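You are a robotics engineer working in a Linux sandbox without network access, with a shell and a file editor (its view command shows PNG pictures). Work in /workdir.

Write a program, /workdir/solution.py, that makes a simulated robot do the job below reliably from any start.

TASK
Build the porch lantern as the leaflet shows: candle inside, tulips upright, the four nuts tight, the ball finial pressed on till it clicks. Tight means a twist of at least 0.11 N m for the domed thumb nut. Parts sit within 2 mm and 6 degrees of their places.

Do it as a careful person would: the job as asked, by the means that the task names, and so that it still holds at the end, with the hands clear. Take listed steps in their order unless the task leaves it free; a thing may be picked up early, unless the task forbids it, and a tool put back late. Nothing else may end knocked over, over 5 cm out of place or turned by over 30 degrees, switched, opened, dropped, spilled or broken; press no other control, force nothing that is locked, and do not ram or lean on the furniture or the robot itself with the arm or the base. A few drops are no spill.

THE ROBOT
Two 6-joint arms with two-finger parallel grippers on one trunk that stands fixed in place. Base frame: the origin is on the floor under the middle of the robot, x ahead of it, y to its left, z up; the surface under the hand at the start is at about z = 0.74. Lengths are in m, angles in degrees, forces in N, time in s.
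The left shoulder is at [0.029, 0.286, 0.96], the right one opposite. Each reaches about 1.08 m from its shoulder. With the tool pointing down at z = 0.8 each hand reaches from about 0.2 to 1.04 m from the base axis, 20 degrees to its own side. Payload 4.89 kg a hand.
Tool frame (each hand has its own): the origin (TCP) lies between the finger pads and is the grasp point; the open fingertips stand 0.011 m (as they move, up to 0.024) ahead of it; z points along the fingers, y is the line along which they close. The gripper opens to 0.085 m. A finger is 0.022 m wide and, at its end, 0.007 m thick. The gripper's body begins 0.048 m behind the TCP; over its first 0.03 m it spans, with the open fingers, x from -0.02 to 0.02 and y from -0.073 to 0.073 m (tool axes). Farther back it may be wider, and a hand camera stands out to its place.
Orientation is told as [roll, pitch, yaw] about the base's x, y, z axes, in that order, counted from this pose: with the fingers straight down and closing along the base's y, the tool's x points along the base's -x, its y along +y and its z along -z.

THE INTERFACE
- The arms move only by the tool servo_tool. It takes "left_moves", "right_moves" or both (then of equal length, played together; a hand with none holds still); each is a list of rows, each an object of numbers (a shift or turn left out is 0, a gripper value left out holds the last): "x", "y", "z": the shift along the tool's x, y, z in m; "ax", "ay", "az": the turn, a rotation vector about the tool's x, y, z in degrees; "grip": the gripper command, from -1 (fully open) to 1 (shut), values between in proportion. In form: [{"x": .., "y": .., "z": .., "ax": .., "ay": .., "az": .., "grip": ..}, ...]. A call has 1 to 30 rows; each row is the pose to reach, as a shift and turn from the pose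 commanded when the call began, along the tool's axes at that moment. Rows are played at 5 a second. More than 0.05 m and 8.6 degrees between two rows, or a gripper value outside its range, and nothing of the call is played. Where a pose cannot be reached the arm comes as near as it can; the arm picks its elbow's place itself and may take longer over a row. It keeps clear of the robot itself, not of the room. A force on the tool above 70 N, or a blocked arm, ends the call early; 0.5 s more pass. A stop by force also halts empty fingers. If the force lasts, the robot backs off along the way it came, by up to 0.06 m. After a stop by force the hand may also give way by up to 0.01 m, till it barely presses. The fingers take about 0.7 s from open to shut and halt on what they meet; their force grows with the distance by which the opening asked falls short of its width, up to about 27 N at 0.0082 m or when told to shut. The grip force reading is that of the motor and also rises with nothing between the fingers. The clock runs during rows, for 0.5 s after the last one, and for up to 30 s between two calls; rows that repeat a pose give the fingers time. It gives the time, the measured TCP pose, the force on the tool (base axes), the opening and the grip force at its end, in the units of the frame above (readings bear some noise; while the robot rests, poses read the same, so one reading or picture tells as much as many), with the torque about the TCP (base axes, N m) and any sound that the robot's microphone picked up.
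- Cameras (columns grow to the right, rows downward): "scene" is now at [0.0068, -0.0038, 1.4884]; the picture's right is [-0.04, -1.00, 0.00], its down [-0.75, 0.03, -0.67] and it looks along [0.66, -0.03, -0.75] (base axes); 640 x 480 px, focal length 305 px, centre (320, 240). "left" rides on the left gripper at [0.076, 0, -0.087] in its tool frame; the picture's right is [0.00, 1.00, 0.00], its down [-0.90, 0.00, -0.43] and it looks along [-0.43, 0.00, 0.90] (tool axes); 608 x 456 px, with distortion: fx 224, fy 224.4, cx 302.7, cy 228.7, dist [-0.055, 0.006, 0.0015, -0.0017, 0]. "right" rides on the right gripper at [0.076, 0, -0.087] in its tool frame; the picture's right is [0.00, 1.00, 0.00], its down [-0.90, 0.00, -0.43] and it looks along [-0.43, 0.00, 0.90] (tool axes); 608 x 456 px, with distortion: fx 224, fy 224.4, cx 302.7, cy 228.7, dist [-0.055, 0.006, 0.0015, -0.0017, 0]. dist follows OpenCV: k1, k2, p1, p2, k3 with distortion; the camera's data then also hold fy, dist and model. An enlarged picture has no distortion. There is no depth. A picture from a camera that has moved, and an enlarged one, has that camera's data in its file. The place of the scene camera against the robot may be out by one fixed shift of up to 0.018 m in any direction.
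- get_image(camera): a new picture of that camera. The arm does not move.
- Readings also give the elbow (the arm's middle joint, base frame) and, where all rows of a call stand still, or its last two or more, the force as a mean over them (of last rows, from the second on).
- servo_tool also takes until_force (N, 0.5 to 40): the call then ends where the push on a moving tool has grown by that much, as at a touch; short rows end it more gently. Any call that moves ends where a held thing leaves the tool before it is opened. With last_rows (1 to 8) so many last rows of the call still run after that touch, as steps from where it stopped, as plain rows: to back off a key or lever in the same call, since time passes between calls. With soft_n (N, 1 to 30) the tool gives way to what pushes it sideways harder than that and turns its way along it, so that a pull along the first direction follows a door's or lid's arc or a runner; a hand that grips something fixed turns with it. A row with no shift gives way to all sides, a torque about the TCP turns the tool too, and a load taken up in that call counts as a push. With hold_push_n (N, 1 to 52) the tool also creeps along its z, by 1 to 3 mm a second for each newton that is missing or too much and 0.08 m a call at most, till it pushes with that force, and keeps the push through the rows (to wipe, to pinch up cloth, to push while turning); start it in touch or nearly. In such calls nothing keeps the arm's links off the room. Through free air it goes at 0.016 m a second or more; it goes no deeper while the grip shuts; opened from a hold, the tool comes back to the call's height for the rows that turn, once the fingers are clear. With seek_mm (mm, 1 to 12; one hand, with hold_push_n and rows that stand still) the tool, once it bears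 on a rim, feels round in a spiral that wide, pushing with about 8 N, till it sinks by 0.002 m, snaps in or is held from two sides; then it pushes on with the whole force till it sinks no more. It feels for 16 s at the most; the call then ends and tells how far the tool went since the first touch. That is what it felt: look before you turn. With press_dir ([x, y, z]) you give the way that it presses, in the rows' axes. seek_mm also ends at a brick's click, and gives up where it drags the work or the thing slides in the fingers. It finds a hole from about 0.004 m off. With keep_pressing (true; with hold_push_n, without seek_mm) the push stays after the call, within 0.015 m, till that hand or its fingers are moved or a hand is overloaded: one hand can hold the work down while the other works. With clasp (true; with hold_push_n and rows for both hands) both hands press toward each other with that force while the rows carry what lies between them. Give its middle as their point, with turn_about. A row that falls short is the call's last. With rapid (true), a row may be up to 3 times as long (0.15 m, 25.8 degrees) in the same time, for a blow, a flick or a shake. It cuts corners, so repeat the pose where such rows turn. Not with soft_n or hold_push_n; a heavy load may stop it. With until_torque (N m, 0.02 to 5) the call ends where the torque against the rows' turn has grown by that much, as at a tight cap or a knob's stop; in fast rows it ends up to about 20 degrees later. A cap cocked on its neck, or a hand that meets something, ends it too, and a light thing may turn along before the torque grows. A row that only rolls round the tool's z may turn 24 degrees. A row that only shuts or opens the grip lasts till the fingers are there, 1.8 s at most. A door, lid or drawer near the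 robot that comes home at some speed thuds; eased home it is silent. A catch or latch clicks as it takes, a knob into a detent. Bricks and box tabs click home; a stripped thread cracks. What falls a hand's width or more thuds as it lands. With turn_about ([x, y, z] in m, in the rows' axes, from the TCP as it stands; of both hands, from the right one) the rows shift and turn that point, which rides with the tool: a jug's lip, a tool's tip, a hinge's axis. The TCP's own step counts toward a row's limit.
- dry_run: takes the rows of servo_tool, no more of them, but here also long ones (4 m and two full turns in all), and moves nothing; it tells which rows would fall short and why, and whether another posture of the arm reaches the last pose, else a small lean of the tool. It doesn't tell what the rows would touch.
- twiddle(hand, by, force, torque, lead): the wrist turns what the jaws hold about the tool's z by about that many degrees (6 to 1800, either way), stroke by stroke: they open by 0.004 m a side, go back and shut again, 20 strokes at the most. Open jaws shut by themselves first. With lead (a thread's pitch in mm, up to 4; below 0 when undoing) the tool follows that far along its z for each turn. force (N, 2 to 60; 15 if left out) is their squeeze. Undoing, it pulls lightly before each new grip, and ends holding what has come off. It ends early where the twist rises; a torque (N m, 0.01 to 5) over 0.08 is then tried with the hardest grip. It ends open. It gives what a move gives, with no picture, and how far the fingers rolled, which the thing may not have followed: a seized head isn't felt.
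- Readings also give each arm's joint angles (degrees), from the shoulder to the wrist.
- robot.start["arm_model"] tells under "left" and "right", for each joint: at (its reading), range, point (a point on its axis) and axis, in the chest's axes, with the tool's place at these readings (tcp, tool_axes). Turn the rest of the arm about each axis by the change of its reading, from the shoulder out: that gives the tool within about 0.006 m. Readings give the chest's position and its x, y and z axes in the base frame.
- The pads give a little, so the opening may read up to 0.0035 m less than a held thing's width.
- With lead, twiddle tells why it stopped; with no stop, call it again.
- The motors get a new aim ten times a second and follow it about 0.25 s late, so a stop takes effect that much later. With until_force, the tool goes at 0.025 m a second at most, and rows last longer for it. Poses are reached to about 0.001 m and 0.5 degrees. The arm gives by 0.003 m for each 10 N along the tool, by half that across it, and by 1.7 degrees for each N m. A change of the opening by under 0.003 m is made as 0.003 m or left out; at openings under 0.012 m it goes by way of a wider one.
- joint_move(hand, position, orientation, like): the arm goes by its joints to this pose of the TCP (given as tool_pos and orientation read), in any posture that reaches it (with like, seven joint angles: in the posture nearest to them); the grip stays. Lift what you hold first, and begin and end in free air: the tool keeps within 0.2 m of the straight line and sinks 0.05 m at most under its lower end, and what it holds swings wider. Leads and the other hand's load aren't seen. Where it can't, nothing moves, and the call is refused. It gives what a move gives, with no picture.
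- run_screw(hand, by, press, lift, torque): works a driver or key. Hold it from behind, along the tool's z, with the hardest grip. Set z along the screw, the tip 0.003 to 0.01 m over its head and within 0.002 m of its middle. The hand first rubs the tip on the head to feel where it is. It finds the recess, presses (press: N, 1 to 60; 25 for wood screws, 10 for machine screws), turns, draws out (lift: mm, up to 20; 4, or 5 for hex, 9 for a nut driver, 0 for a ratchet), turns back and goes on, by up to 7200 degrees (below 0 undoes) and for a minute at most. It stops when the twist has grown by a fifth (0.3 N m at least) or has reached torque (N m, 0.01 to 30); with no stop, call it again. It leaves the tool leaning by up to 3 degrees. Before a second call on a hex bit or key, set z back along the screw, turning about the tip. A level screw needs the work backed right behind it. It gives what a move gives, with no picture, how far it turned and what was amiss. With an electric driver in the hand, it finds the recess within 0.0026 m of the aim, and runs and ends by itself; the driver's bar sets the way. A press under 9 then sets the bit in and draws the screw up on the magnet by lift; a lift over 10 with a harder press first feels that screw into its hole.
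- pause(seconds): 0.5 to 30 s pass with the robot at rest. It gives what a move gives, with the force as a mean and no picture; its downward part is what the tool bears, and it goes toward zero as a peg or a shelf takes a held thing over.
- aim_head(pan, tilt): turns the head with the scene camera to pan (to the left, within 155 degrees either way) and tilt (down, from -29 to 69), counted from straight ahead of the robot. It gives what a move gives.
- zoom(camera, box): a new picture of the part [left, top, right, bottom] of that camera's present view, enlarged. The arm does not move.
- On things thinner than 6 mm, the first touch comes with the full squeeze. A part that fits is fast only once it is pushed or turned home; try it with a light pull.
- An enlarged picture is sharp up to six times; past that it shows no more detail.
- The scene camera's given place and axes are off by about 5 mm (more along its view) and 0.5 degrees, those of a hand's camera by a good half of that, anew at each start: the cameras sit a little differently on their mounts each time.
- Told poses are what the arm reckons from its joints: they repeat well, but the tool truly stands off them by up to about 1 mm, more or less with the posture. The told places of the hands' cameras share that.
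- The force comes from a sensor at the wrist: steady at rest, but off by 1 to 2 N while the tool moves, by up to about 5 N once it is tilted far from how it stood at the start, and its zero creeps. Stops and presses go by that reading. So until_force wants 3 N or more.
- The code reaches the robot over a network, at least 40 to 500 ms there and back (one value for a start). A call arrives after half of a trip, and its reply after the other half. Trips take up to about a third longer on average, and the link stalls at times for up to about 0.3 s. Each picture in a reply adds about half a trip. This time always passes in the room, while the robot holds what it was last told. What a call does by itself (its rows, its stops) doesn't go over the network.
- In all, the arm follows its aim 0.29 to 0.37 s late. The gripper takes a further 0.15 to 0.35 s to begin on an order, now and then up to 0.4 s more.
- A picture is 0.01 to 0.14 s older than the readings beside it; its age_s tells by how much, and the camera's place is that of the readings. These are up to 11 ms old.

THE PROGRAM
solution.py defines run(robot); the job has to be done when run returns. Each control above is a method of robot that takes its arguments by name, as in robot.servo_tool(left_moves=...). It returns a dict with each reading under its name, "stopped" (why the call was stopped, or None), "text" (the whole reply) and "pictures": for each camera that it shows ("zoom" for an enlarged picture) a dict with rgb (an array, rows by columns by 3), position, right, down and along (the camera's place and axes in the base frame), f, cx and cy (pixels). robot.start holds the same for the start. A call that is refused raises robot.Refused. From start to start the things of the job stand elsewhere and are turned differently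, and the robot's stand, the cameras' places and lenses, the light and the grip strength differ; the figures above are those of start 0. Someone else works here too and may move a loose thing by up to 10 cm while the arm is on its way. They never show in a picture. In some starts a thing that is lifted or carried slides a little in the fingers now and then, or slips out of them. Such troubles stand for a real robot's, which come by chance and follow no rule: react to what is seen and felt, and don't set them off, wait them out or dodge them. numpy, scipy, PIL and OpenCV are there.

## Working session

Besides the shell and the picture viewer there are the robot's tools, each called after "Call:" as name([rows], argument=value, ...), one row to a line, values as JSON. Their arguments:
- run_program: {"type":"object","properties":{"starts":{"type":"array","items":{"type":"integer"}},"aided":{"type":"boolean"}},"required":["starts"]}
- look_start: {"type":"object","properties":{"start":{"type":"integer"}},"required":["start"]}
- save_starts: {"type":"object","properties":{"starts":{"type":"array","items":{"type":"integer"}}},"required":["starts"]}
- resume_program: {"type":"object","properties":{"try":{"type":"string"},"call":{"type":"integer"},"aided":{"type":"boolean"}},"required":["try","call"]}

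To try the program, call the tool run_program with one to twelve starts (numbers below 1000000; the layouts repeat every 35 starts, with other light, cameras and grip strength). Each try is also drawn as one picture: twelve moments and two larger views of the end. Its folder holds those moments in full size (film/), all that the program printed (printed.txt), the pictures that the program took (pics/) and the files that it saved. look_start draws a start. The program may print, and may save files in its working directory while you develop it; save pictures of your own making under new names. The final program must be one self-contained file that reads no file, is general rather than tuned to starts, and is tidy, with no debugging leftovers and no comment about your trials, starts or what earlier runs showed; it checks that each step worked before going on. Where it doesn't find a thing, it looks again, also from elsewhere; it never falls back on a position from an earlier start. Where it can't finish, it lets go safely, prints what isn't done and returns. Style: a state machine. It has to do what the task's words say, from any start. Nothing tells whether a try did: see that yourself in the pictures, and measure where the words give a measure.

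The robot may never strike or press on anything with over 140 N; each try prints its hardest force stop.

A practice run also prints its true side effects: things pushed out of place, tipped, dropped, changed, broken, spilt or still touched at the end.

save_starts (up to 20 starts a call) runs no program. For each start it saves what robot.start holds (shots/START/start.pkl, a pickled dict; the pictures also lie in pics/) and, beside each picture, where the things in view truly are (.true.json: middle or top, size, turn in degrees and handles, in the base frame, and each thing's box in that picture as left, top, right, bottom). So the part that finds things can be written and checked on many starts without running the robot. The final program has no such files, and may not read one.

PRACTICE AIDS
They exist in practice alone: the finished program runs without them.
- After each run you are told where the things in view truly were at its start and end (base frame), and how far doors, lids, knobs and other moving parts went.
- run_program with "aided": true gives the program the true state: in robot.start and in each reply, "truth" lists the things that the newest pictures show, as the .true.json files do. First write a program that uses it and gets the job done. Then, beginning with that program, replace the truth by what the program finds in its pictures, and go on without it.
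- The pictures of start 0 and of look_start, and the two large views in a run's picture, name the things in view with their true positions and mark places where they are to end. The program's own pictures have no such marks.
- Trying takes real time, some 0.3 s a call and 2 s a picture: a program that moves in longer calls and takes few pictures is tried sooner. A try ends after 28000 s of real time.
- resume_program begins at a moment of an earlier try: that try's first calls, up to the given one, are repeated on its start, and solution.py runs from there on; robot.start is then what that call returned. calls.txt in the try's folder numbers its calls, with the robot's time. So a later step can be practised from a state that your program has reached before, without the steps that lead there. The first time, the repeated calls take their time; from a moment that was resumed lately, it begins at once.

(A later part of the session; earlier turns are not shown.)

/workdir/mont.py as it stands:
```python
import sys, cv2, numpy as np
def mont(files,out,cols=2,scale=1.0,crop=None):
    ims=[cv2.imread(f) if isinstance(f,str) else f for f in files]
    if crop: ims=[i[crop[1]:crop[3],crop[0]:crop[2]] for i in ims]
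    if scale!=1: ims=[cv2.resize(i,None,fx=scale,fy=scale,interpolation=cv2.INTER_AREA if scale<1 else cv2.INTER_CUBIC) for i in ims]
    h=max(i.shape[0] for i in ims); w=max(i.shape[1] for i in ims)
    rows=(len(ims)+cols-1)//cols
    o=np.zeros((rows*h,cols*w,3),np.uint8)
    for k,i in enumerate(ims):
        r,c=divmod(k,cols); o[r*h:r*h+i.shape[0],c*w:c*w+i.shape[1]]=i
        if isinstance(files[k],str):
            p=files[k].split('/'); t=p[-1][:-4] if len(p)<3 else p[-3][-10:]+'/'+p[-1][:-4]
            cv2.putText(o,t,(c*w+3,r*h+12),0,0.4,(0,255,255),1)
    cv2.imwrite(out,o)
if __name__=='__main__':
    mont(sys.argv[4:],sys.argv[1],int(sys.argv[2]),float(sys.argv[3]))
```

Call:
run_program(starts=[70,71,72,73,74,76,77,78], aided=true)

```text
start 70: the program ran to its end; ended at 2404 s after 1076 calls; force stops 0; side effects: none; picture: runs/029_start70/film.png
truly, at the start (base frame, m): lantern base middle [0.615, -0.006, 0.828], turned 87.0 degrees; candle holder middle [0.538, -0.294, 0.758], turned 125.0 degrees; battery candle middle [0.508, 0.048, 0.78], turned -19.0 degrees; grooved corner post middle [0.645, 0.13, 0.809], turned -90.0 degrees; tulip panel middle [0.62, -0.15, 0.807], turned -90.0 degrees; grooved corner post middle [0.725, 0.13, 0.809], turned -90.0 degrees; tulip panel middle [0.665, -0.15, 0.807], turned -90.0 degrees; grooved corner post middle [0.645, 0.19, 0.809], turned 0.0 degrees; tulip panel middle [0.71, -0.15, 0.807], turned -90.0 degrees; grooved corner post middle [0.725, 0.19, 0.809], turned 0.0 degrees; tulip panel middle [0.755, -0.15, 0.807], turned -90.0 degrees; lantern top frame middle [0.72, 0.305, 0.766], turned -90.0 degrees; lantern roof middle [0.634, -0.362, 0.78], turned 102.0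 degrees; domed thumb nut middle [0.496, -0.214, 0.756], turned -44.0 degrees; domed thumb nut middle [0.657, 0.09, 0.756], turned -88.0 degrees; domed thumb nut middle [0.578, 0.288, 0.756], turned 61.0 degrees
truly, at the end (base frame, m): lantern base middle [0.599, -0.001, 0.828], turned 100.0 degrees; candle holder middle [0.559, -0.261, 0.758], turned 134.0 degrees; battery candle middle [0.599, -0.003, 0.798], turned 132.0 degrees; grooved corner post middle [0.639, 0.057, 0.827], turned -169.0 degrees; tulip panel middle [0.648, 0.008, 0.828], turned -79.0 degrees; grooved corner post middle [0.541, 0.039, 0.827], turned -78.0 degrees; tulip panel middle [0.603, 0.014, 0.889], turned -120.0 degrees; grooved corner post middle [0.615, 0.095, 0.76], turned -67.0 degrees; tulip panel middle [0.71, -0.15, 0.807], turned -90.0 degrees; grooved corner post middle [0.657, -0.041, 0.827], turned 99.0 degrees; tulip panel middle [0.755, -0.15, 0.807], turned -90.0 degrees; lantern top frame middle [0.597, 0.0, 0.912], turned -169.0 degrees; lantern roof middle [0.686, -0.311, 0.78], turned 60.0 degrees; domed thumb nut middle [0.495, -0.214, 0.756], turned -44.0 degrees; domed thumb nut middle [0.657, 0.09, 0.756], turned -87.0 degrees; domed thumb nut middle [0.578, 0.288, 0.756], turned 61.0 degrees
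lder
DROPPED candle [564.  20. 975.]
carry: injected drop
DROPPED post [661. 137. 995.]
carry: injected drop
choose: no way to take a post
choose: no way to take a post
choose: no way to take a post
choose: no way to take a post
choose: no way to take a post
choose: no way to take a post
the nut is gone from [657.  90. 757.]
choose: no way to take a post
choose: no way to take a post
choose: no way to take a post
choose: no way to take a post
choose: no way to take a post
choose: no way to take a post
the nut is gone from [658.  90. 757.]
choose: no way to take a post
GAVE UP post
set_aside: no room to set the panel down
the nut is gone from [657.  90. 757.]
missed: the panel sticks 115.0 mm over its seat
set_aside: no room to set the panel down
missed: the panel sticks 20.8 mm over its seat
set_aside: no room to set the panel down
missed: the panel sticks 16.7 mm over its seat
set_aside: no room to set the panel down
missed: the panel sticks 14.9 mm over its seat
set_aside: no room to set the panel down
align: the lantern is not where it was
set_aside: no room to set the panel down
missed: the panel sticks 116.3 mm over its seat
set_aside: no room to set the panel down
set_aside: no room to set the panel down
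set_aside: no room to set the panel down
set_aside: no room to set the panel down
GAVE UP panel
DROPPED frame [708. 232. 944.]
carry: injected drop
align: the lantern is not where it was
set_aside: no room to set the frame down
align: the lantern is not where it was
set_aside: no room to set the frame down
align: the lantern is not where it was
set_aside: no room to set the frame down
align: the lantern is not where it was
set_aside: no room to set the frame down
align: the lantern is not where it was
set_aside: no room to set the frame down
align: the lantern is not where it was
set_aside: no room to set the frame down
set_aside: no room to set the frame down
set_aside: no room to set the frame down
set_aside: no room to set the frame down
GAVE UP frame
DROPPED roof [ 647. -252.  965.]
carry: injected drop
align: the lantern is not where it was
lift: the right arm stopped in row 4 (right hand): the held thing left the tool; the commanded pose is now the measured one
align: the lantern is not where it was
align: the lantern is not where it was
align: the lantern is not where it was
align: the lantern is not where it was
align: the lantern is not where it was
align: the lantern is not where it was
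align: the lantern is not where it was
not done: roof

start 71: the program ran to its end; ended at 1505 s after 562 calls; force stops 0; side effects: none; picture: runs/029_start71/film.png
truly, at the start (base frame, m): lantern base middle [0.575, 0.03, 0.828], turned 91.0 degrees; candle holder middle [0.529, -0.232, 0.758], turned -89.0 degrees; battery candle middle [0.433, -0.186, 0.78], turned -41.0 degrees; grooved corner post middle [0.534, 0.173, 0.809], turned -89.0 degrees; tulip panel middle [0.512, -0.107, 0.807], turned -89.0 degrees; grooved corner post middle [0.614, 0.174, 0.809], turned -89.0 degrees; tulip panel middle [0.557, -0.107, 0.807], turned -89.0 degrees; grooved corner post middle [0.533, 0.233, 0.809], turned 1.0 degrees; tulip panel middle [0.602, -0.106, 0.807], turned -89.0 degrees; grooved corner post middle [0.613, 0.234, 0.809], turned 1.0 degrees; tulip panel middle [0.647, -0.106, 0.807], turned -89.0 degrees; lantern top frame middle [0.607, 0.349, 0.766], turned -89.0 degrees; lantern roof middle [0.591, -0.341, 0.778], turned -49.0 degrees; domed thumb nut middle [0.442, 0.355, 0.756], turned -105.0 degrees; domed thumb nut middle [0.573, 0.231, 0.756], turned -28.0 degrees; domed thumb nut middle [0.475, 0.425, 0.756], turned 82.0 degrees
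truly, at the end (base frame, m): lantern base middle [0.575, 0.031, 0.828], turned 92.0 degrees; candle holder middle [0.529, -0.232, 0.758], turned -88.0 degrees; battery candle middle [0.55, -0.066, 0.783], turned -7.0 degrees; grooved corner post middle [0.623, 0.083, 0.827], turned -179.0 degrees; tulip panel middle [0.625, 0.033, 0.828], turned -88.0 degrees; grooved corner post middle [0.526, -0.02, 0.827], turned 1.0 degrees; tulip panel middle [0.577, -0.019, 0.828], turned -179.0 degrees; grooved corner post middle [0.626, -0.018, 0.827], turned 92.0 degrees; tulip panel middle [0.574, 0.082, 0.828], turned -179.0 degrees; grooved corner post middle [0.523, 0.08, 0.827], turned -87.0 degrees; tulip panel middle [0.525, 0.03, 0.828], turned -88.0 degrees; lantern top frame middle [0.575, 0.031, 0.892], turned 1.0 degrees; lantern roof middle [0.576, 0.031, 0.92], turned 2.0 degrees; domed thumb nut middle [0.442, 0.355, 0.756], turned -105.0 degrees; domed thumb nut middle [0.573, 0.231, 0.756], turned -28.0 degrees; domed thumb nut middle [0.475, 0.425, 0.756], turned 82.0 degrees
DROPPED holder [ 529. -231.  878.]
carry: injected drop
choose: no way to take a holder
choose: no way to take a holder
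choose: no way to take a holder
choose: no way to take a holder
choose: no way to take a holder
choose: no way to take a holder
choose: no way to take a holder
choose: no way to take a holder
choose: no way to take a holder
choose: no way to take a holder
choose: no way to take a holder
choose: no way to take a holder
GAVE UP holder
DROPPED candle [548. -38. 978.]
carry: injected drop
choose: no way to take a candle
choose: no way to take a candle
choose: no way to take a candle
choose: no way to take a candle
choose: no way to take a candle
choose: no way to take a candle
choose: no way to take a candle
choose: no way to take a candle
choose: no way to take a candle
choose: no way to take a candle
choose: no way to take a candle
choose: no way to take a candle
GAVE UP candle
DROPPED post [609. 195. 991.]
carry: injected drop
DROPPED frame [605. 133. 944.]
carry: injected drop
DROPPED roof [ 615. -230.  976.]
carry: injected drop
the lantern is built

start 72: the program ran to its end; ended at 1110 s after 465 calls; force stops 0; side effects: none; picture: runs/029_start72/film.png
truly, at the start (base frame, m): lantern base middle [0.388, -0.053, 0.828], turned -19.0 degrees; candle holder middle [0.399, -0.377, 0.758], turned 57.0 degrees; battery candle middle [0.289, -0.242, 0.78], turned 161.0 degrees; grooved corner post middle [0.444, 0.078, 0.809], turned -90.0 degrees; tulip panel middle [0.417, -0.202, 0.807], turned -90.0 degrees; grooved corner post middle [0.524, 0.077, 0.809], turned -90.0 degrees; tulip panel middle [0.462, -0.202, 0.807], turned -90.0 degrees; grooved corner post middle [0.444, 0.138, 0.809], turned 0.0 degrees; tulip panel middle [0.507, -0.202, 0.807], turned -90.0 degrees; grooved corner post middle [0.524, 0.137, 0.809],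 turned 0.0 degrees; tulip panel middle [0.552, -0.203, 0.807], turned -90.0 degrees; lantern top frame middle [0.52, 0.252, 0.766], turned -90.0 degrees; lantern roof middle [0.581, -0.361, 0.78], turned -13.0 degrees; domed thumb nut middle [0.296, 0.272, 0.756], turned 41.0 degrees; domed thumb nut middle [0.389, 0.071, 0.756], turned -14.0 degrees; domed thumb nut middle [0.613, 0.214, 0.748], turned 153.0 degrees
truly, at the end (base frame, m): lantern base middle [0.389, -0.052, 0.828], turned -18.0 degrees; candle holder middle [0.417, -0.328, 0.758], turned 81.0 degrees; battery candle middle [0.389, -0.052, 0.798], turned -124.0 degrees; grooved corner post middle [0.452, -0.02, 0.827], turned 161.0 degrees; tulip panel middle [0.436, -0.067, 0.828], turned -108.0 degrees; grooved corner post middle [0.357, 0.011, 0.827], turned -108.0 degrees; tulip panel middle [0.404, -0.004, 0.828], turned 162.0 degrees; grooved corner post middle [0.421, -0.115, 0.827], turned 72.0 degrees; tulip panel middle [0.373, -0.099, 0.828], turned 162.0 degrees; grooved corner post middle [0.325, -0.084, 0.827], turned -18.0 degrees; tulip panel middle [0.341, -0.037, 0.828], turned -108.0 degrees; lantern top frame middle [0.389, -0.052, 0.892], turned -108.0 degrees; lantern roof middle [0.389, -0.052, 0.92], turned 73.0 degrees; domed thumb nut middle [0.296, 0.272, 0.756], turned 41.0 degrees; domed thumb nut middle [0.389, 0.071, 0.756], turned -14.0 degrees; domed thumb nut middle [0.613, 0.214, 0.748], turned 153.0 degrees
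DROPPED holder [ 418. -328.  943.]
carry: injected drop
choose: no way to take a holder
choose: no way to take a holder
choose: no way to take a holder
choose: no way to take a holder
choose: no way to take a holder
choose: no way to take a holder
choose: no way to take a holder
choose: no way to take a holder
choose: no way to take a holder
choose: no way to take a holder
choose: no way to take a holder
choose: no way to take a holder
GAVE UP holder
DROPPED candle [ 350. -161.  981.]
carry: injected drop
DROPPED post [525.  78. 988.]
carry: injected drop
DROPPED frame [521. 253. 886.]
carry: injected drop
DROPPED roof [ 573. -331.  989.]
carry: injected drop
the lantern is built

start 73: the program ran to its end; ended at 1041 s after 457 calls; force stops 0; side effects: none; picture: runs/029_start73/film.png
truly, at the start (base frame, m): lantern base middle [0.474, 0.073, 0.828], turned -89.0 degrees; candle holder middle [0.353, -0.24, 0.758], turned -170.0 degrees; battery candle middle [0.3, -0.056, 0.78], turned 12.0 degrees; grooved corner post middle [0.432, 0.192, 0.809], turned -89.0 degrees; tulip panel middle [0.411, -0.088, 0.807], turned -89.0 degrees; grooved corner post middle [0.512, 0.193, 0.809], turned -89.0 degrees; tulip panel middle [0.456, -0.088, 0.807], turned -89.0 degrees; grooved corner post middle [0.431, 0.252, 0.809], turned 1.0 degrees; tulip panel middle [0.501, -0.087, 0.807], turned -89.0 degrees; grooved corner post middle [0.511, 0.253, 0.809], turned 1.0 degrees; tulip panel middle [0.545, -0.086, 0.807], turned -89.0 degrees; lantern top frame middle [0.505, 0.368, 0.766], turned -89.0 degrees; lantern roof middle [0.537, -0.247, 0.78], turned 166.0 degrees; domed thumb nut middle [0.296, 0.088, 0.756], turned -94.0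 degrees; domed thumb nut middle [0.299, 0.261, 0.756], turned 58.0 degrees; domed thumb nut middle [0.613, 0.308, 0.748], turned 91.0 degrees
truly, at the end (base frame, m): lantern base middle [0.474, 0.073, 0.828], turned -89.0 degrees; candle holder middle [0.379, -0.213, 0.758], turned -178.0 degrees; grooved corner post middle [0.523, 0.125, 0.827], turned -179.0 degrees; tulip panel middle [0.525, 0.075, 0.828], turned -89.0 degrees; grooved corner post middle [0.423, 0.122, 0.827], turned -90.0 degrees; tulip panel middle [0.476, 0.024, 0.828], turned -179.0 degrees; grooved corner post middle [0.526, 0.025, 0.827], turned 92.0 degrees; tulip panel middle [0.473, 0.124, 0.828], turned -179.0 degrees; grooved corner post middle [0.425, 0.022, 0.827], turned 2.0 degrees; tulip panel middle [0.424, 0.072, 0.828], turned -88.0 degrees; lantern top frame middle [0.474, 0.074, 0.892], turned -89.0 degrees; lantern roof middle [0.475, 0.074, 0.92], turned -178.0 degrees; domed thumb nut middle [0.296, 0.088, 0.756], turned -94.0 degrees; domed thumb nut middle [0.299, 0.261, 0.756], turned 58.0 degrees; domed thumb nut middle [0.613, 0.308, 0.748], turned 91.0 degrees; domed thumb nut middle [0.414, 0.378, 0.756], turned 48.0 degrees
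DROPPED holder [ 378. -213.  951.]
carry: injected drop
choose: no way to take a holder
choose: no way to take a holder
choose: no way to take a holder
choose: no way to take a holder
choose: no way to take a holder
choose: no way to take a holder
choose: no way to take a holder
choose: no way to take a holder
choose: no way to take a holder
choose: no way to take a holder
choose: no way to take a holder
choose: no way to take a holder
GAVE UP holder
DROPPED candle [300. -57. 870.]
carry: injected drop
DROPPED post [512. 194. 988.]
carry: injected drop
DROPPED frame [505. 368. 885.]
carry: injected drop
DROPPED roof [ 541. -210.  963.]
carry: injected drop
the lantern is built

start 74: the program ran to its end; ended at 1421 s after 613 calls; force stops 0; side effects: none; picture: runs/029_start74/film.png
truly, at the start (base frame, m): lantern base middle [0.552, -0.044, 0.828], turned 80.0 degrees; candle holder middle [0.658, -0.382, 0.755], turned 162.0 degrees; battery candle middle [0.382, -0.283, 0.78], turned -175.0 degrees; grooved corner post middle [0.488, 0.095, 0.809], turned -90.0 degrees; tulip panel middle [0.464, -0.185, 0.807], turned -90.0 degrees; grooved corner post middle [0.568, 0.095, 0.809], turned -90.0 degrees; tulip panel middle [0.509, -0.185, 0.807], turned -90.0 degrees; grooved corner post middle [0.488, 0.155, 0.809], turned 0.0 degrees; tulip panel middle [0.554, -0.185, 0.807], turned -90.0 degrees; grooved corner post middle [0.568, 0.155, 0.809], turned 0.0 degrees; tulip panel middle [0.599, -0.184, 0.807], turned -90.0 degrees; lantern top frame middle [0.563, 0.27, 0.766], turned -90.0 degrees; lantern roof middle [0.566, -0.348, 0.78], turned 19.0 degrees; domed thumb nut middle [0.388, 0.287, 0.756], turned -82.0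 degrees; domed thumb nut middle [0.383, 0.047, 0.756], turned -127.0 degrees; domed thumb nut middle [0.614, 0.062, 0.756], turned 90.0 degrees
truly, at the end (base frame, m): lantern base middle [0.553, -0.043, 0.828], turned 81.0 degrees; candle holder middle [0.552, -0.044, 0.776], turned -115.0 degrees; battery candle middle [0.553, -0.043, 0.801], turned -166.0 degrees; grooved corner post middle [0.61, -0.002, 0.827], turned 171.0 degrees; tulip panel middle [0.602, -0.052, 0.828], turned -99.0 degrees; grooved corner post middle [0.512, 0.014, 0.827], turned -99.0 degrees; tulip panel middle [0.561, 0.006, 0.828], turned 171.0 degrees; grooved corner post middle [0.594, -0.101, 0.827], turned 79.0 degrees; tulip panel middle [0.545, -0.092, 0.828], turned 171.0 degrees; grooved corner post middle [0.495, -0.085, 0.827], turned -9.0 degrees; tulip panel middle [0.503, -0.036, 0.828], turned -99.0 degrees; lantern top frame middle [0.553, -0.043, 0.892], turned -99.0 degrees; lantern roof middle [0.553, -0.043, 0.92], turned 81.0 degrees; domed thumb nut middle [0.388, 0.288, 0.756], turned -82.0 degrees; domed thumb nut middle [0.383, 0.047, 0.756], turned -127.0 degrees; domed thumb nut middle [0.614, 0.062, 0.756], turned 90.0 degrees
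DROPPED holder [ 606. -139.  943.]
carry: injected drop
DROPPED candle [ 464. -211.  987.]
carry: injected drop
the panel is gone from [ 463. -185.  807.]
DROPPED post [569. 155. 958.]
carry: injected drop
missed: the panel sticks 121.5 mm over its seat
missed: the panel sticks 120.7 mm over its seat
DROPPED frame [563. 270. 945.]
carry: injected drop
DROPPED roof [ 565. -348.  901.]
carry: injected drop
the lantern is built

start 76: the program ran to its end; ended at 1354 s after 544 calls; force stops 0; side effects: none; picture: runs/029_start76/film.png
truly, at the start (base frame, m): lantern base middle [0.535, 0.06, 0.828], turned -90.0 degrees; candle holder middle [0.437, -0.304, 0.758], turned 147.0 degrees; battery candle middle [0.369, 0.15, 0.78], turned 121.0 degrees; grooved corner post middle [0.495, 0.18, 0.809], turned -90.0 degrees; tulip panel middle [0.47, -0.1, 0.807], turned -90.0 degrees; grooved corner post middle [0.575, 0.18, 0.809], turned -90.0 degrees; tulip panel middle [0.515, -0.1, 0.807], turned -90.0 degrees; grooved corner post middle [0.495, 0.24, 0.809], turned 0.0 degrees; tulip panel middle [0.56, -0.1, 0.807], turned -90.0 degrees; grooved corner post middle [0.575, 0.24, 0.809], turned 0.0 degrees; tulip panel middle [0.605, -0.1, 0.807], turned -90.0 degrees; lantern top frame middle [0.57, 0.355, 0.766], turned -90.0 degrees; lantern roof middle [0.647, -0.226, 0.78], turned 24.0 degrees; domed thumb nut middle [0.438, 0.296, 0.756], turned -17.0 degrees; domed thumb nut middle [0.647, 0.197, 0.756], turned -15.0 degrees; domed thumb nut middle [0.363, 0.21, 0.756], turned 174.0 degrees
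truly, at the end (base frame, m): lantern base middle [0.535, 0.059, 0.828], turned -90.0 degrees; candle holder middle [0.535, -0.098, 0.77], turned 90.0 degrees; battery candle middle [0.535, 0.059, 0.798], turned 117.0 degrees; grooved corner post middle [0.585, 0.109, 0.827], turned -179.0 degrees; tulip panel middle [0.585, 0.059, 0.828], turned -89.0 degrees; grooved corner post middle [0.485, 0.008, 0.827], turned 0.0 degrees; tulip panel middle [0.535, 0.008, 0.828], turned -180.0 degrees; grooved corner post middle [0.585, 0.009, 0.827], turned 91.0 degrees; tulip panel middle [0.534, 0.108, 0.828], turned -180.0 degrees; grooved corner post middle [0.485, 0.108, 0.827], turned -89.0 degrees; tulip panel middle [0.485, 0.057, 0.828], turned -90.0 degrees; lantern top frame middle [0.535, 0.059, 0.892], turned -89.0 degrees; lantern roof middle [0.535, 0.059, 0.92], turned 91.0 degrees; domed thumb nut middle [0.438, 0.296, 0.756], turned -17.0 degrees; domed thumb nut middle [0.647, 0.197, 0.756], turned -15.0 degrees; domed thumb nut middle [0.363, 0.21, 0.756], turned 174.0 degrees
DROPPED holder [538. -97. 962.]
carry: injected drop
choose: no way to take a holder
choose: no way to take a holder
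choose: no way to take a holder
choose: no way to take a holder
choose: no way to take a holder
choose: no way to take a holder
choose: no way to take a holder
choose: no way to take a holder
choose: no way to take a holder
choose: no way to take a holder
choose: no way to take a holder
choose: no way to take a holder
GAVE UP holder
DROPPED candle [368. 150. 870.]
carry: injected drop
DROPPED post [559. 139. 990.]
carry: injected drop
DROPPED frame [569. 354. 885.]
carry: injected drop
DROPPED roof [598. -50. 985.]
carry: injected drop
the lantern is built

start 77: the program ran to its end; ended at 1417 s after 475 calls; force stops 0; side effects: none; picture: runs/029_start77/film.png
truly, at the start (base frame, m): lantern base middle [0.682, 0.004, 0.828], turned 19.0 degrees; candle holder middle [0.634, -0.334, 0.758], turned -59.0 degrees; battery candle middle [0.519, -0.227, 0.78], turned 94.0 degrees; grooved corner post middle [0.648, 0.141, 0.809], turned -91.0 degrees; tulip panel middle [0.619, -0.138, 0.807], turned -91.0 degrees; grooved corner post middle [0.728, 0.14, 0.809], turned -91.0 degrees; tulip panel middle [0.664, -0.139, 0.807], turned -91.0 degrees; grooved corner post middle [0.649, 0.201, 0.809], turned -1.0 degrees; tulip panel middle [0.709, -0.14, 0.807], turned -91.0 degrees; grooved corner post middle [0.729, 0.2, 0.809], turned -1.0 degrees; tulip panel middle [0.754, -0.141, 0.807], turned -91.0 degrees; lantern top frame middle [0.726, 0.315, 0.766], turned -91.0 degrees; lantern roof middle [0.814, -0.278, 0.778], turned -38.0 degrees; domed thumb nut middle [0.768, 0.127, 0.756], turned 22.0 degrees; domed thumb nut middle [0.525, 0.225, 0.756], turned 71.0 degrees; domed thumb nut middle [0.537, 0.102, 0.756], turned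 -120.0 degrees
truly, at the end (base frame, m): lantern base middle [0.682, 0.004, 0.828], turned 19.0 degrees; candle holder middle [0.689, -0.11, 0.771], turned 89.0 degrees; battery candle middle [0.682, 0.003, 0.798], turned 124.0 degrees; grooved corner post middle [0.714, 0.067, 0.827], turned -162.0 degrees; tulip panel middle [0.73, 0.02, 0.828], turned -71.0 degrees; grooved corner post middle [0.619, 0.035, 0.827], turned -71.0 degrees; tulip panel middle [0.699, -0.044, 0.828], turned -161.0 degrees; grooved corner post middle [0.746, -0.028, 0.827], turned 109.0 degrees; tulip panel middle [0.667, 0.051, 0.828], turned -161.0 degrees; grooved corner post middle [0.652, -0.06, 0.827], turned 19.0 degrees; tulip panel middle [0.635, -0.012, 0.828], turned -71.0 degrees; lantern top frame middle [0.683, 0.004, 0.892], turned -71.0 degrees; lantern roof middle [0.683, 0.004, 0.92], turned -71.0 degrees; domed thumb nut middle [0.768, 0.127, 0.756], turned 22.0 degrees; domed thumb nut middle [0.525, 0.225, 0.756], turned 71.0 degrees; domed thumb nut middle [0.537, 0.102, 0.756], turned -120.0 degrees
DROPPED holder [ 688. -150.  947.]
carry: injected drop
the panel is gone from [ 664. -139.  807.]
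choose: no way to take a holder
choose: no way to take a holder
choose: no way to take a holder
choose: no way to take a holder
choose: no way to take a holder
choose: no way to take a holder
choose: no way to take a holder
choose: no way to take a holder
choose: no way to take a holder
choose: no way to take a holder
choose: no way to take a holder
choose: no way to take a holder
GAVE UP holder
DROPPED candle [ 520. -226.  870.]
carry: injected drop
DROPPED post [648. 142. 929.]
carry: injected drop
DROPPED frame [725. 315. 886.]
carry: injected drop
DROPPED roof [ 813. -277.  988.]
carry: injected drop
the lantern is built

start 78: the program ran to its end; ended at 1237 s after 487 calls; force stops 0; side effects: none; picture: runs/029_start78/film.png
truly, at the start (base frame, m): lantern base middle [0.521, -0.066, 0.828], turned -164.0 degrees; candle holder middle [0.439, -0.334, 0.758], turned -55.0 degrees; battery candle middle [0.373, -0.257, 0.78], turned -34.0 degrees; grooved corner post middle [0.49, 0.069, 0.809], turned -90.0 degrees; tulip panel middle [0.465, -0.211, 0.807], turned -90.0 degrees; grooved corner post middle [0.57, 0.069, 0.809], turned -90.0 degrees; tulip panel middle [0.51, -0.211, 0.807], turned -90.0 degrees; grooved corner post middle [0.489, 0.129, 0.809], turned 0.0 degrees; tulip panel middle [0.555, -0.211, 0.807], turned -90.0 degrees; grooved corner post middle [0.569, 0.129, 0.809], turned 0.0 degrees; tulip panel middle [0.6, -0.21, 0.807], turned -90.0 degrees; lantern top frame middle [0.564, 0.244, 0.766], turned -90.0 degrees; lantern roof middle [0.555, -0.389, 0.78], turned -104.0 degrees; domed thumb nut middle [0.365, -0.044, 0.756], turned -14.0 degrees; domed thumb nut middle [0.36, 0.269, 0.756],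 turned 2.0 degrees; domed thumb nut middle [0.337, 0.228, 0.756], turned -85.0 degrees
truly, at the end (base frame, m): lantern base middle [0.521, -0.066, 0.828], turned -164.0 degrees; candle holder middle [0.459, -0.305, 0.758], turned -47.0 degrees; battery candle middle [0.52, -0.066, 0.798], turned -6.0 degrees; grooved corner post middle [0.555, -0.004, 0.827], turned -164.0 degrees; tulip panel middle [0.569, -0.053, 0.828], turned -73.0 degrees; grooved corner post middle [0.459, -0.032, 0.827], turned 17.0 degrees; tulip panel middle [0.535, -0.115, 0.828], turned -164.0 degrees; grooved corner post middle [0.583, -0.101, 0.827], turned 107.0 degrees; tulip panel middle [0.507, -0.017, 0.828], turned -164.0 degrees; grooved corner post middle [0.487, -0.128, 0.827], turned 15.0 degrees; tulip panel middle [0.474, -0.08, 0.828], turned -74.0 degrees; lantern top frame middle [0.521, -0.066, 0.892], turned 17.0 degrees; lantern roof middle [0.521, -0.066, 0.92], turned -73.0 degrees; domed thumb nut middle [0.365, -0.044, 0.756], turned -14.0 degrees; domed thumb nut middle [0.36, 0.269, 0.756], turned 2.0 degrees; domed thumb nut middle [0.337, 0.228, 0.756], turned -85.0 degrees
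DROPPED holder [ 460. -304.  944.]
carry: injected drop
choose: no way to take a holder
choose: no way to take a holder
choose: no way to take a holder
choose: no way to take a holder
choose: no way to take a holder
choose: no way to take a holder
choose: no way to take a holder
choose: no way to take a holder
choose: no way to take a holder
choose: no way to take a holder
choose: no way to take a holder
choose: no way to take a holder
GAVE UP holder
DROPPED candle [ 373. -257.  931.]
carry: injected drop
DROPPED post [568.  70. 988.]
carry: injected drop
DROPPED frame [570. 101. 945.]
carry: injected drop
DROPPED roof [ 565. -241.  963.]
carry: injected drop
the lantern is built
```

```bash
cd /workdir; for s in 70 71 72 73 74 76 77 78; do echo "== $s"; sed -n '/DROPPED/,$p' runs/029_start$s/log.txt | grep "found a\|DROPPED" | awk '{k=$4; if($2=="DROPPED"||c[k]++<3) print}' | cut -c1-90; done; cd runs; python3 ../mont.py /workdir/tmp/m.png 4 0.55 $(for s in 70 71 72 73 74 76 77 78; do ls 029_start$s/k*holder.jpg | sed -n 4p; done)
```

```text
== 70
  . DROPPED holder [ 559.96 -261.42  942.69]
  . found a holder [ 559.5 -260.4  757.6] tilt 180.0 merit 0.84
  . found a holder [ 559.5 -260.3  757.6] tilt 180.0 merit 0.8
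  . found a holder [ 559.8 -260.3  757.6] tilt 180.0 merit 0.82
  . DROPPED candle [563.68  19.83 974.51]
  . found a candle [563.6  19.7 803. ] tilt 3.26 merit 0.61
  . DROPPED post [660.61 136.69 994.63]
  . found a post [636.4  74.2 782.9] tilt 69.09 merit 0.71
  . found a post [636.1  73.5 778.1] tilt 80.53 merit 0.69
  . found a post [636.1  73.7 777.9] tilt 79.69 merit 0.63
  . found a nut [657.5  89.9 756.9] tilt 90.0 merit 0.95
  . found a nut [657.4  90.1 756.9] tilt 90.0 merit 0.91
  . DROPPED frame [707.87 231.53 944.03]
  . found a frame [706.2 239.9 766. ] tilt 0.03 merit 0.89
  . found a nut [657.3  90.  756.9] tilt 89.97 merit 0.82
  . DROPPED roof [ 647.33 -251.61  964.75]
  . found a roof [ 648.1 -251.3  779.8] tilt 0.0 merit 0.73
  . found a roof [ 683.7 -308.2  779.8] tilt 0.02 merit 0.82
== 71
  . DROPPED holder [ 528.59 -231.44  878.04]
  . found a holder [ 528.5 -230.3  758.1] tilt 180.0 merit 0.78
  . found a holder [ 528.6 -230.2  758.1] tilt 180.0 merit 0.8
  . found a holder [ 528.6 -230.2  758.1] tilt 180.0 merit 0.77
  . DROPPED candle [547.6  -38.26 977.89]
  . found a candle [775.6 289.2 760.8] tilt 94.18 merit 0.68
  . found a candle [764.7 298.3 760.3] tilt 90.0 merit 0.61
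  . found a candle [764.  297.4 760.3] tilt 90.0 merit 0.73
  . DROPPED post [608.76 194.57 990.73]
  . found a post [546.5 253.8 760.2] tilt 90.0 merit 0.81
  . DROPPED frame [604.7  133.48 943.94]
  . found a frame [605.7 213.8 767.7] tilt 7.28 merit 0.77
  . DROPPED roof [ 614.63 -229.56  976.14]
  . found a roof [ 622.1 -222.   780.3] tilt 0.0 merit 0.81
== 72
  . DROPPED holder [ 417.51 -328.16  942.97]
  . found a holder [ 417.3 -327.5  757.4] tilt 180.0 merit 0.82
  . found a holder [ 417.1 -327.4  757.4] tilt 180.0 merit 0.79
  . found a holder [ 417.3 -327.6  757.4] tilt 180.0 merit 0.77
  . DROPPED candle [ 350.33 -160.58  980.57]
  . found a candle [ 349.6 -160.9  779.7] tilt 0.0 merit 0.71
  . DROPPED post [524.92  77.76 988.23]
  . found a post [524.2  77.6 808.4] tilt 0.0 merit 0.83
  . DROPPED frame [521.27 253.34 885.53]
  . found a frame [521.  257.3 765.7] tilt 0.01 merit 0.89
  . DROPPED roof [ 573.07 -331.21  988.94]
  . found a roof [ 572.7 -331.2  779.6] tilt 0.02 merit 0.77
== 73
  . DROPPED holder [ 378.39 -213.46  950.55]
  . found a holder [ 378.  -212.7  757.2] tilt 180.0 merit 0.77
  . found a holder [ 378.1 -212.6  757.2] tilt 180.0 merit 0.77
  . found a holder [ 378.2 -212.6  757.2] tilt 180.0 merit 0.77
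  . DROPPED candle [300.25 -57.32 869.97]
  . found a candle [300.5 -57.5 779.4] tilt 0.0 merit 0.7
  . DROPPED post [512.45 194.18 988.13]
  . found a post [512.  193.2 808.2] tilt 0.0 merit 0.88
  . DROPPED frame [504.72 367.8  885.06]
  . found a frame [504.6 369.  765.4] tilt 0.01 merit 0.93
  . DROPPED roof [ 541.24 -209.97  963.24]
  . found a roof [ 541.5 -209.6  779.4] tilt 0.01 merit 0.77
== 74
  . DROPPED holder [ 606.1  -138.51  942.78]
  . found a holder [688.7 -85.4 749.6] tilt 0.01 merit 0.64
  . DROPPED candle [ 463.76 -210.58  986.64]
  . found a panel [ 456.5 -184.9  806.8] tilt 0.02 merit 0.63
  . found a candle [ 429.9 -277.2  767.8] tilt 90.0 merit 0.8
  . DROPPED post [568.93 154.73 958.26]
  . found a post [568.5 154.9 808.6] tilt 0.0 merit 0.88
  . DROPPED frame [562.97 270.24 945.27]
  . found a frame [562.3 275.2 765.8] tilt 0.01 merit 0.91
  . DROPPED roof [ 564.64 -347.66  900.74]
  . found a roof [ 564.1 -347.4  779.8] tilt 0.02 merit 0.75
== 76
  . DROPPED holder [538.38 -97.11 961.79]
  . found a holder [542.  -98.5 771.3] tilt 107.15 merit 0.74
  . found a holder [542.  -98.5 771.6] tilt 70.17 merit 0.74
  . found a holder [541.8 -98.6 771.8] tilt 107.84 merit 0.75
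  . DROPPED candle [367.87 150.35 869.87]
  . found a candle [368.1 149.7 779.7] tilt 0.0 merit 0.7
  . DROPPED post [558.82 138.72 989.67]
  . found a post [603.5 221.4 759.5] tilt 89.99 merit 0.84
  . DROPPED frame [569.21 353.89 884.51]
  . found a frame [569.2 355.2 765.6] tilt 0.01 merit 0.92
  . DROPPED roof [598.26 -50.03 984.59]
  . found a roof [ 541.1 -199.8  779.7] tilt 0.03 merit 0.73
== 77
  . DROPPED holder [ 688.41 -149.87  947.37]
  . found a holder [ 688.8 -109.8  770.4] tilt 90.0 merit 0.91
  . found a holder [ 688.8 -109.9  770.4] tilt 90.0 merit 0.91
  . found a holder [ 688.8 -109.8  770.4] tilt 90.0 merit 0.92
  . DROPPED candle [ 519.8  -226.31  870.43]
  . found a panel [ 660.6 -138.8  807.3] tilt 4.1 merit 0.79
  . found a candle [ 520.1 -226.4  779.5] tilt 0.0 merit 0.68
  . DROPPED post [647.8  141.57 928.85]
  . found a post [648.8 141.1 808.3] tilt 0.0 merit 0.87
  . DROPPED frame [725.36 314.67 885.9 ]
  . found a frame [725.5 315.  765.6] tilt 0.01 merit 0.93
  . DROPPED roof [ 812.6  -276.83  988.35]
  . found a roof [ 862.  -288.4  771.5] tilt 0.04 merit 0.81
== 78
  . DROPPED holder [ 459.73 -304.24  943.74]
  . found a holder [ 458.8 -304.7  757.3] tilt 180.0 merit 0.8
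  . found a holder [ 458.8 -304.7  757.3] tilt 180.0 merit 0.81
  . found a holder [ 458.9 -304.8  757.3] tilt 180.0 merit 0.83
  . DROPPED candle [ 373.18 -256.86  930.71]
  . found a candle [ 373.6 -257.4  779.5] tilt 0.0 merit 0.69
  . DROPPED post [568.37  69.58 988.33]
  . found a post [495.9  51.7 759.4] tilt 90.0 merit 0.85
  . DROPPED frame [569.58 101.2  944.99]
  . found a frame [568.3 103.  763.7] tilt 8.68 merit 0.78
  . DROPPED roof [ 564.82 -241.4   963.15]
  . found a roof [ 564.5 -241.3  795.3] tilt 0.26 merit 0.61
```

View /workdir/tmp/m.png

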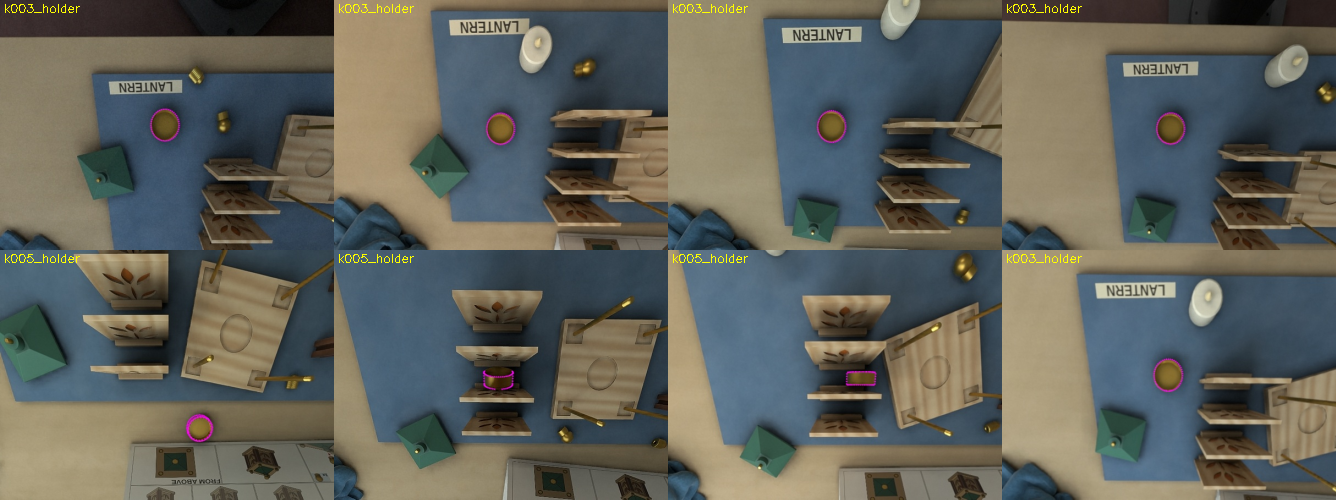

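```bash
cd /workdir; ls; wc -l src/*; cat build.sh; cat ed.py
```

```text
build.sh
dev
ed.py
mont.py
pics
res.sh
runs
shots
solution.py
src
start0
tmp
tr.py
tr2.py
    15 src/0_head.py
   158 src/a_geometry.py
   224 src/b_shapes.py
   362 src/c_vision.py
   348 src/d_arm.py
   373 src/e_bench.py
   211 src/f_station.py
   233 src/g_plan.py
   479 src/h_job.py
  2403 total
#!/bin/bash
# build.sh [dev driver]: joins src (and a dev driver) into solution.py
cd /workdir; python3 - "$@" <<'P'
import sys,glob
parts=[open(f).read().strip('\n') for f in sorted(glob.glob('src/*.py'))+sys.argv[1:]]
open('solution.py','w').write('\n\n\n'.join(parts)+'\n')
P
python3 -c "import ast;ast.parse(open('/workdir/solution.py').read())"
def sub(f,a,b):
    f='/workdir/'+f; s=open(f).read(); assert s.count(a)==1,(f,s.count(a),a); open(f,'w').write(s.replace(a,b))
def cut(f,a,b,new):
    "replaces from a up to (not including) b; b=None: to the end"
    f='/workdir/'+f; s=open(f).read(); assert s.count(a)==1,(f,s.count(a),a); i=s.index(a); j=len(s) if b is None else s.index(b,i+1)
    open(f,'w').write(s[:i]+new+s[j:])
```

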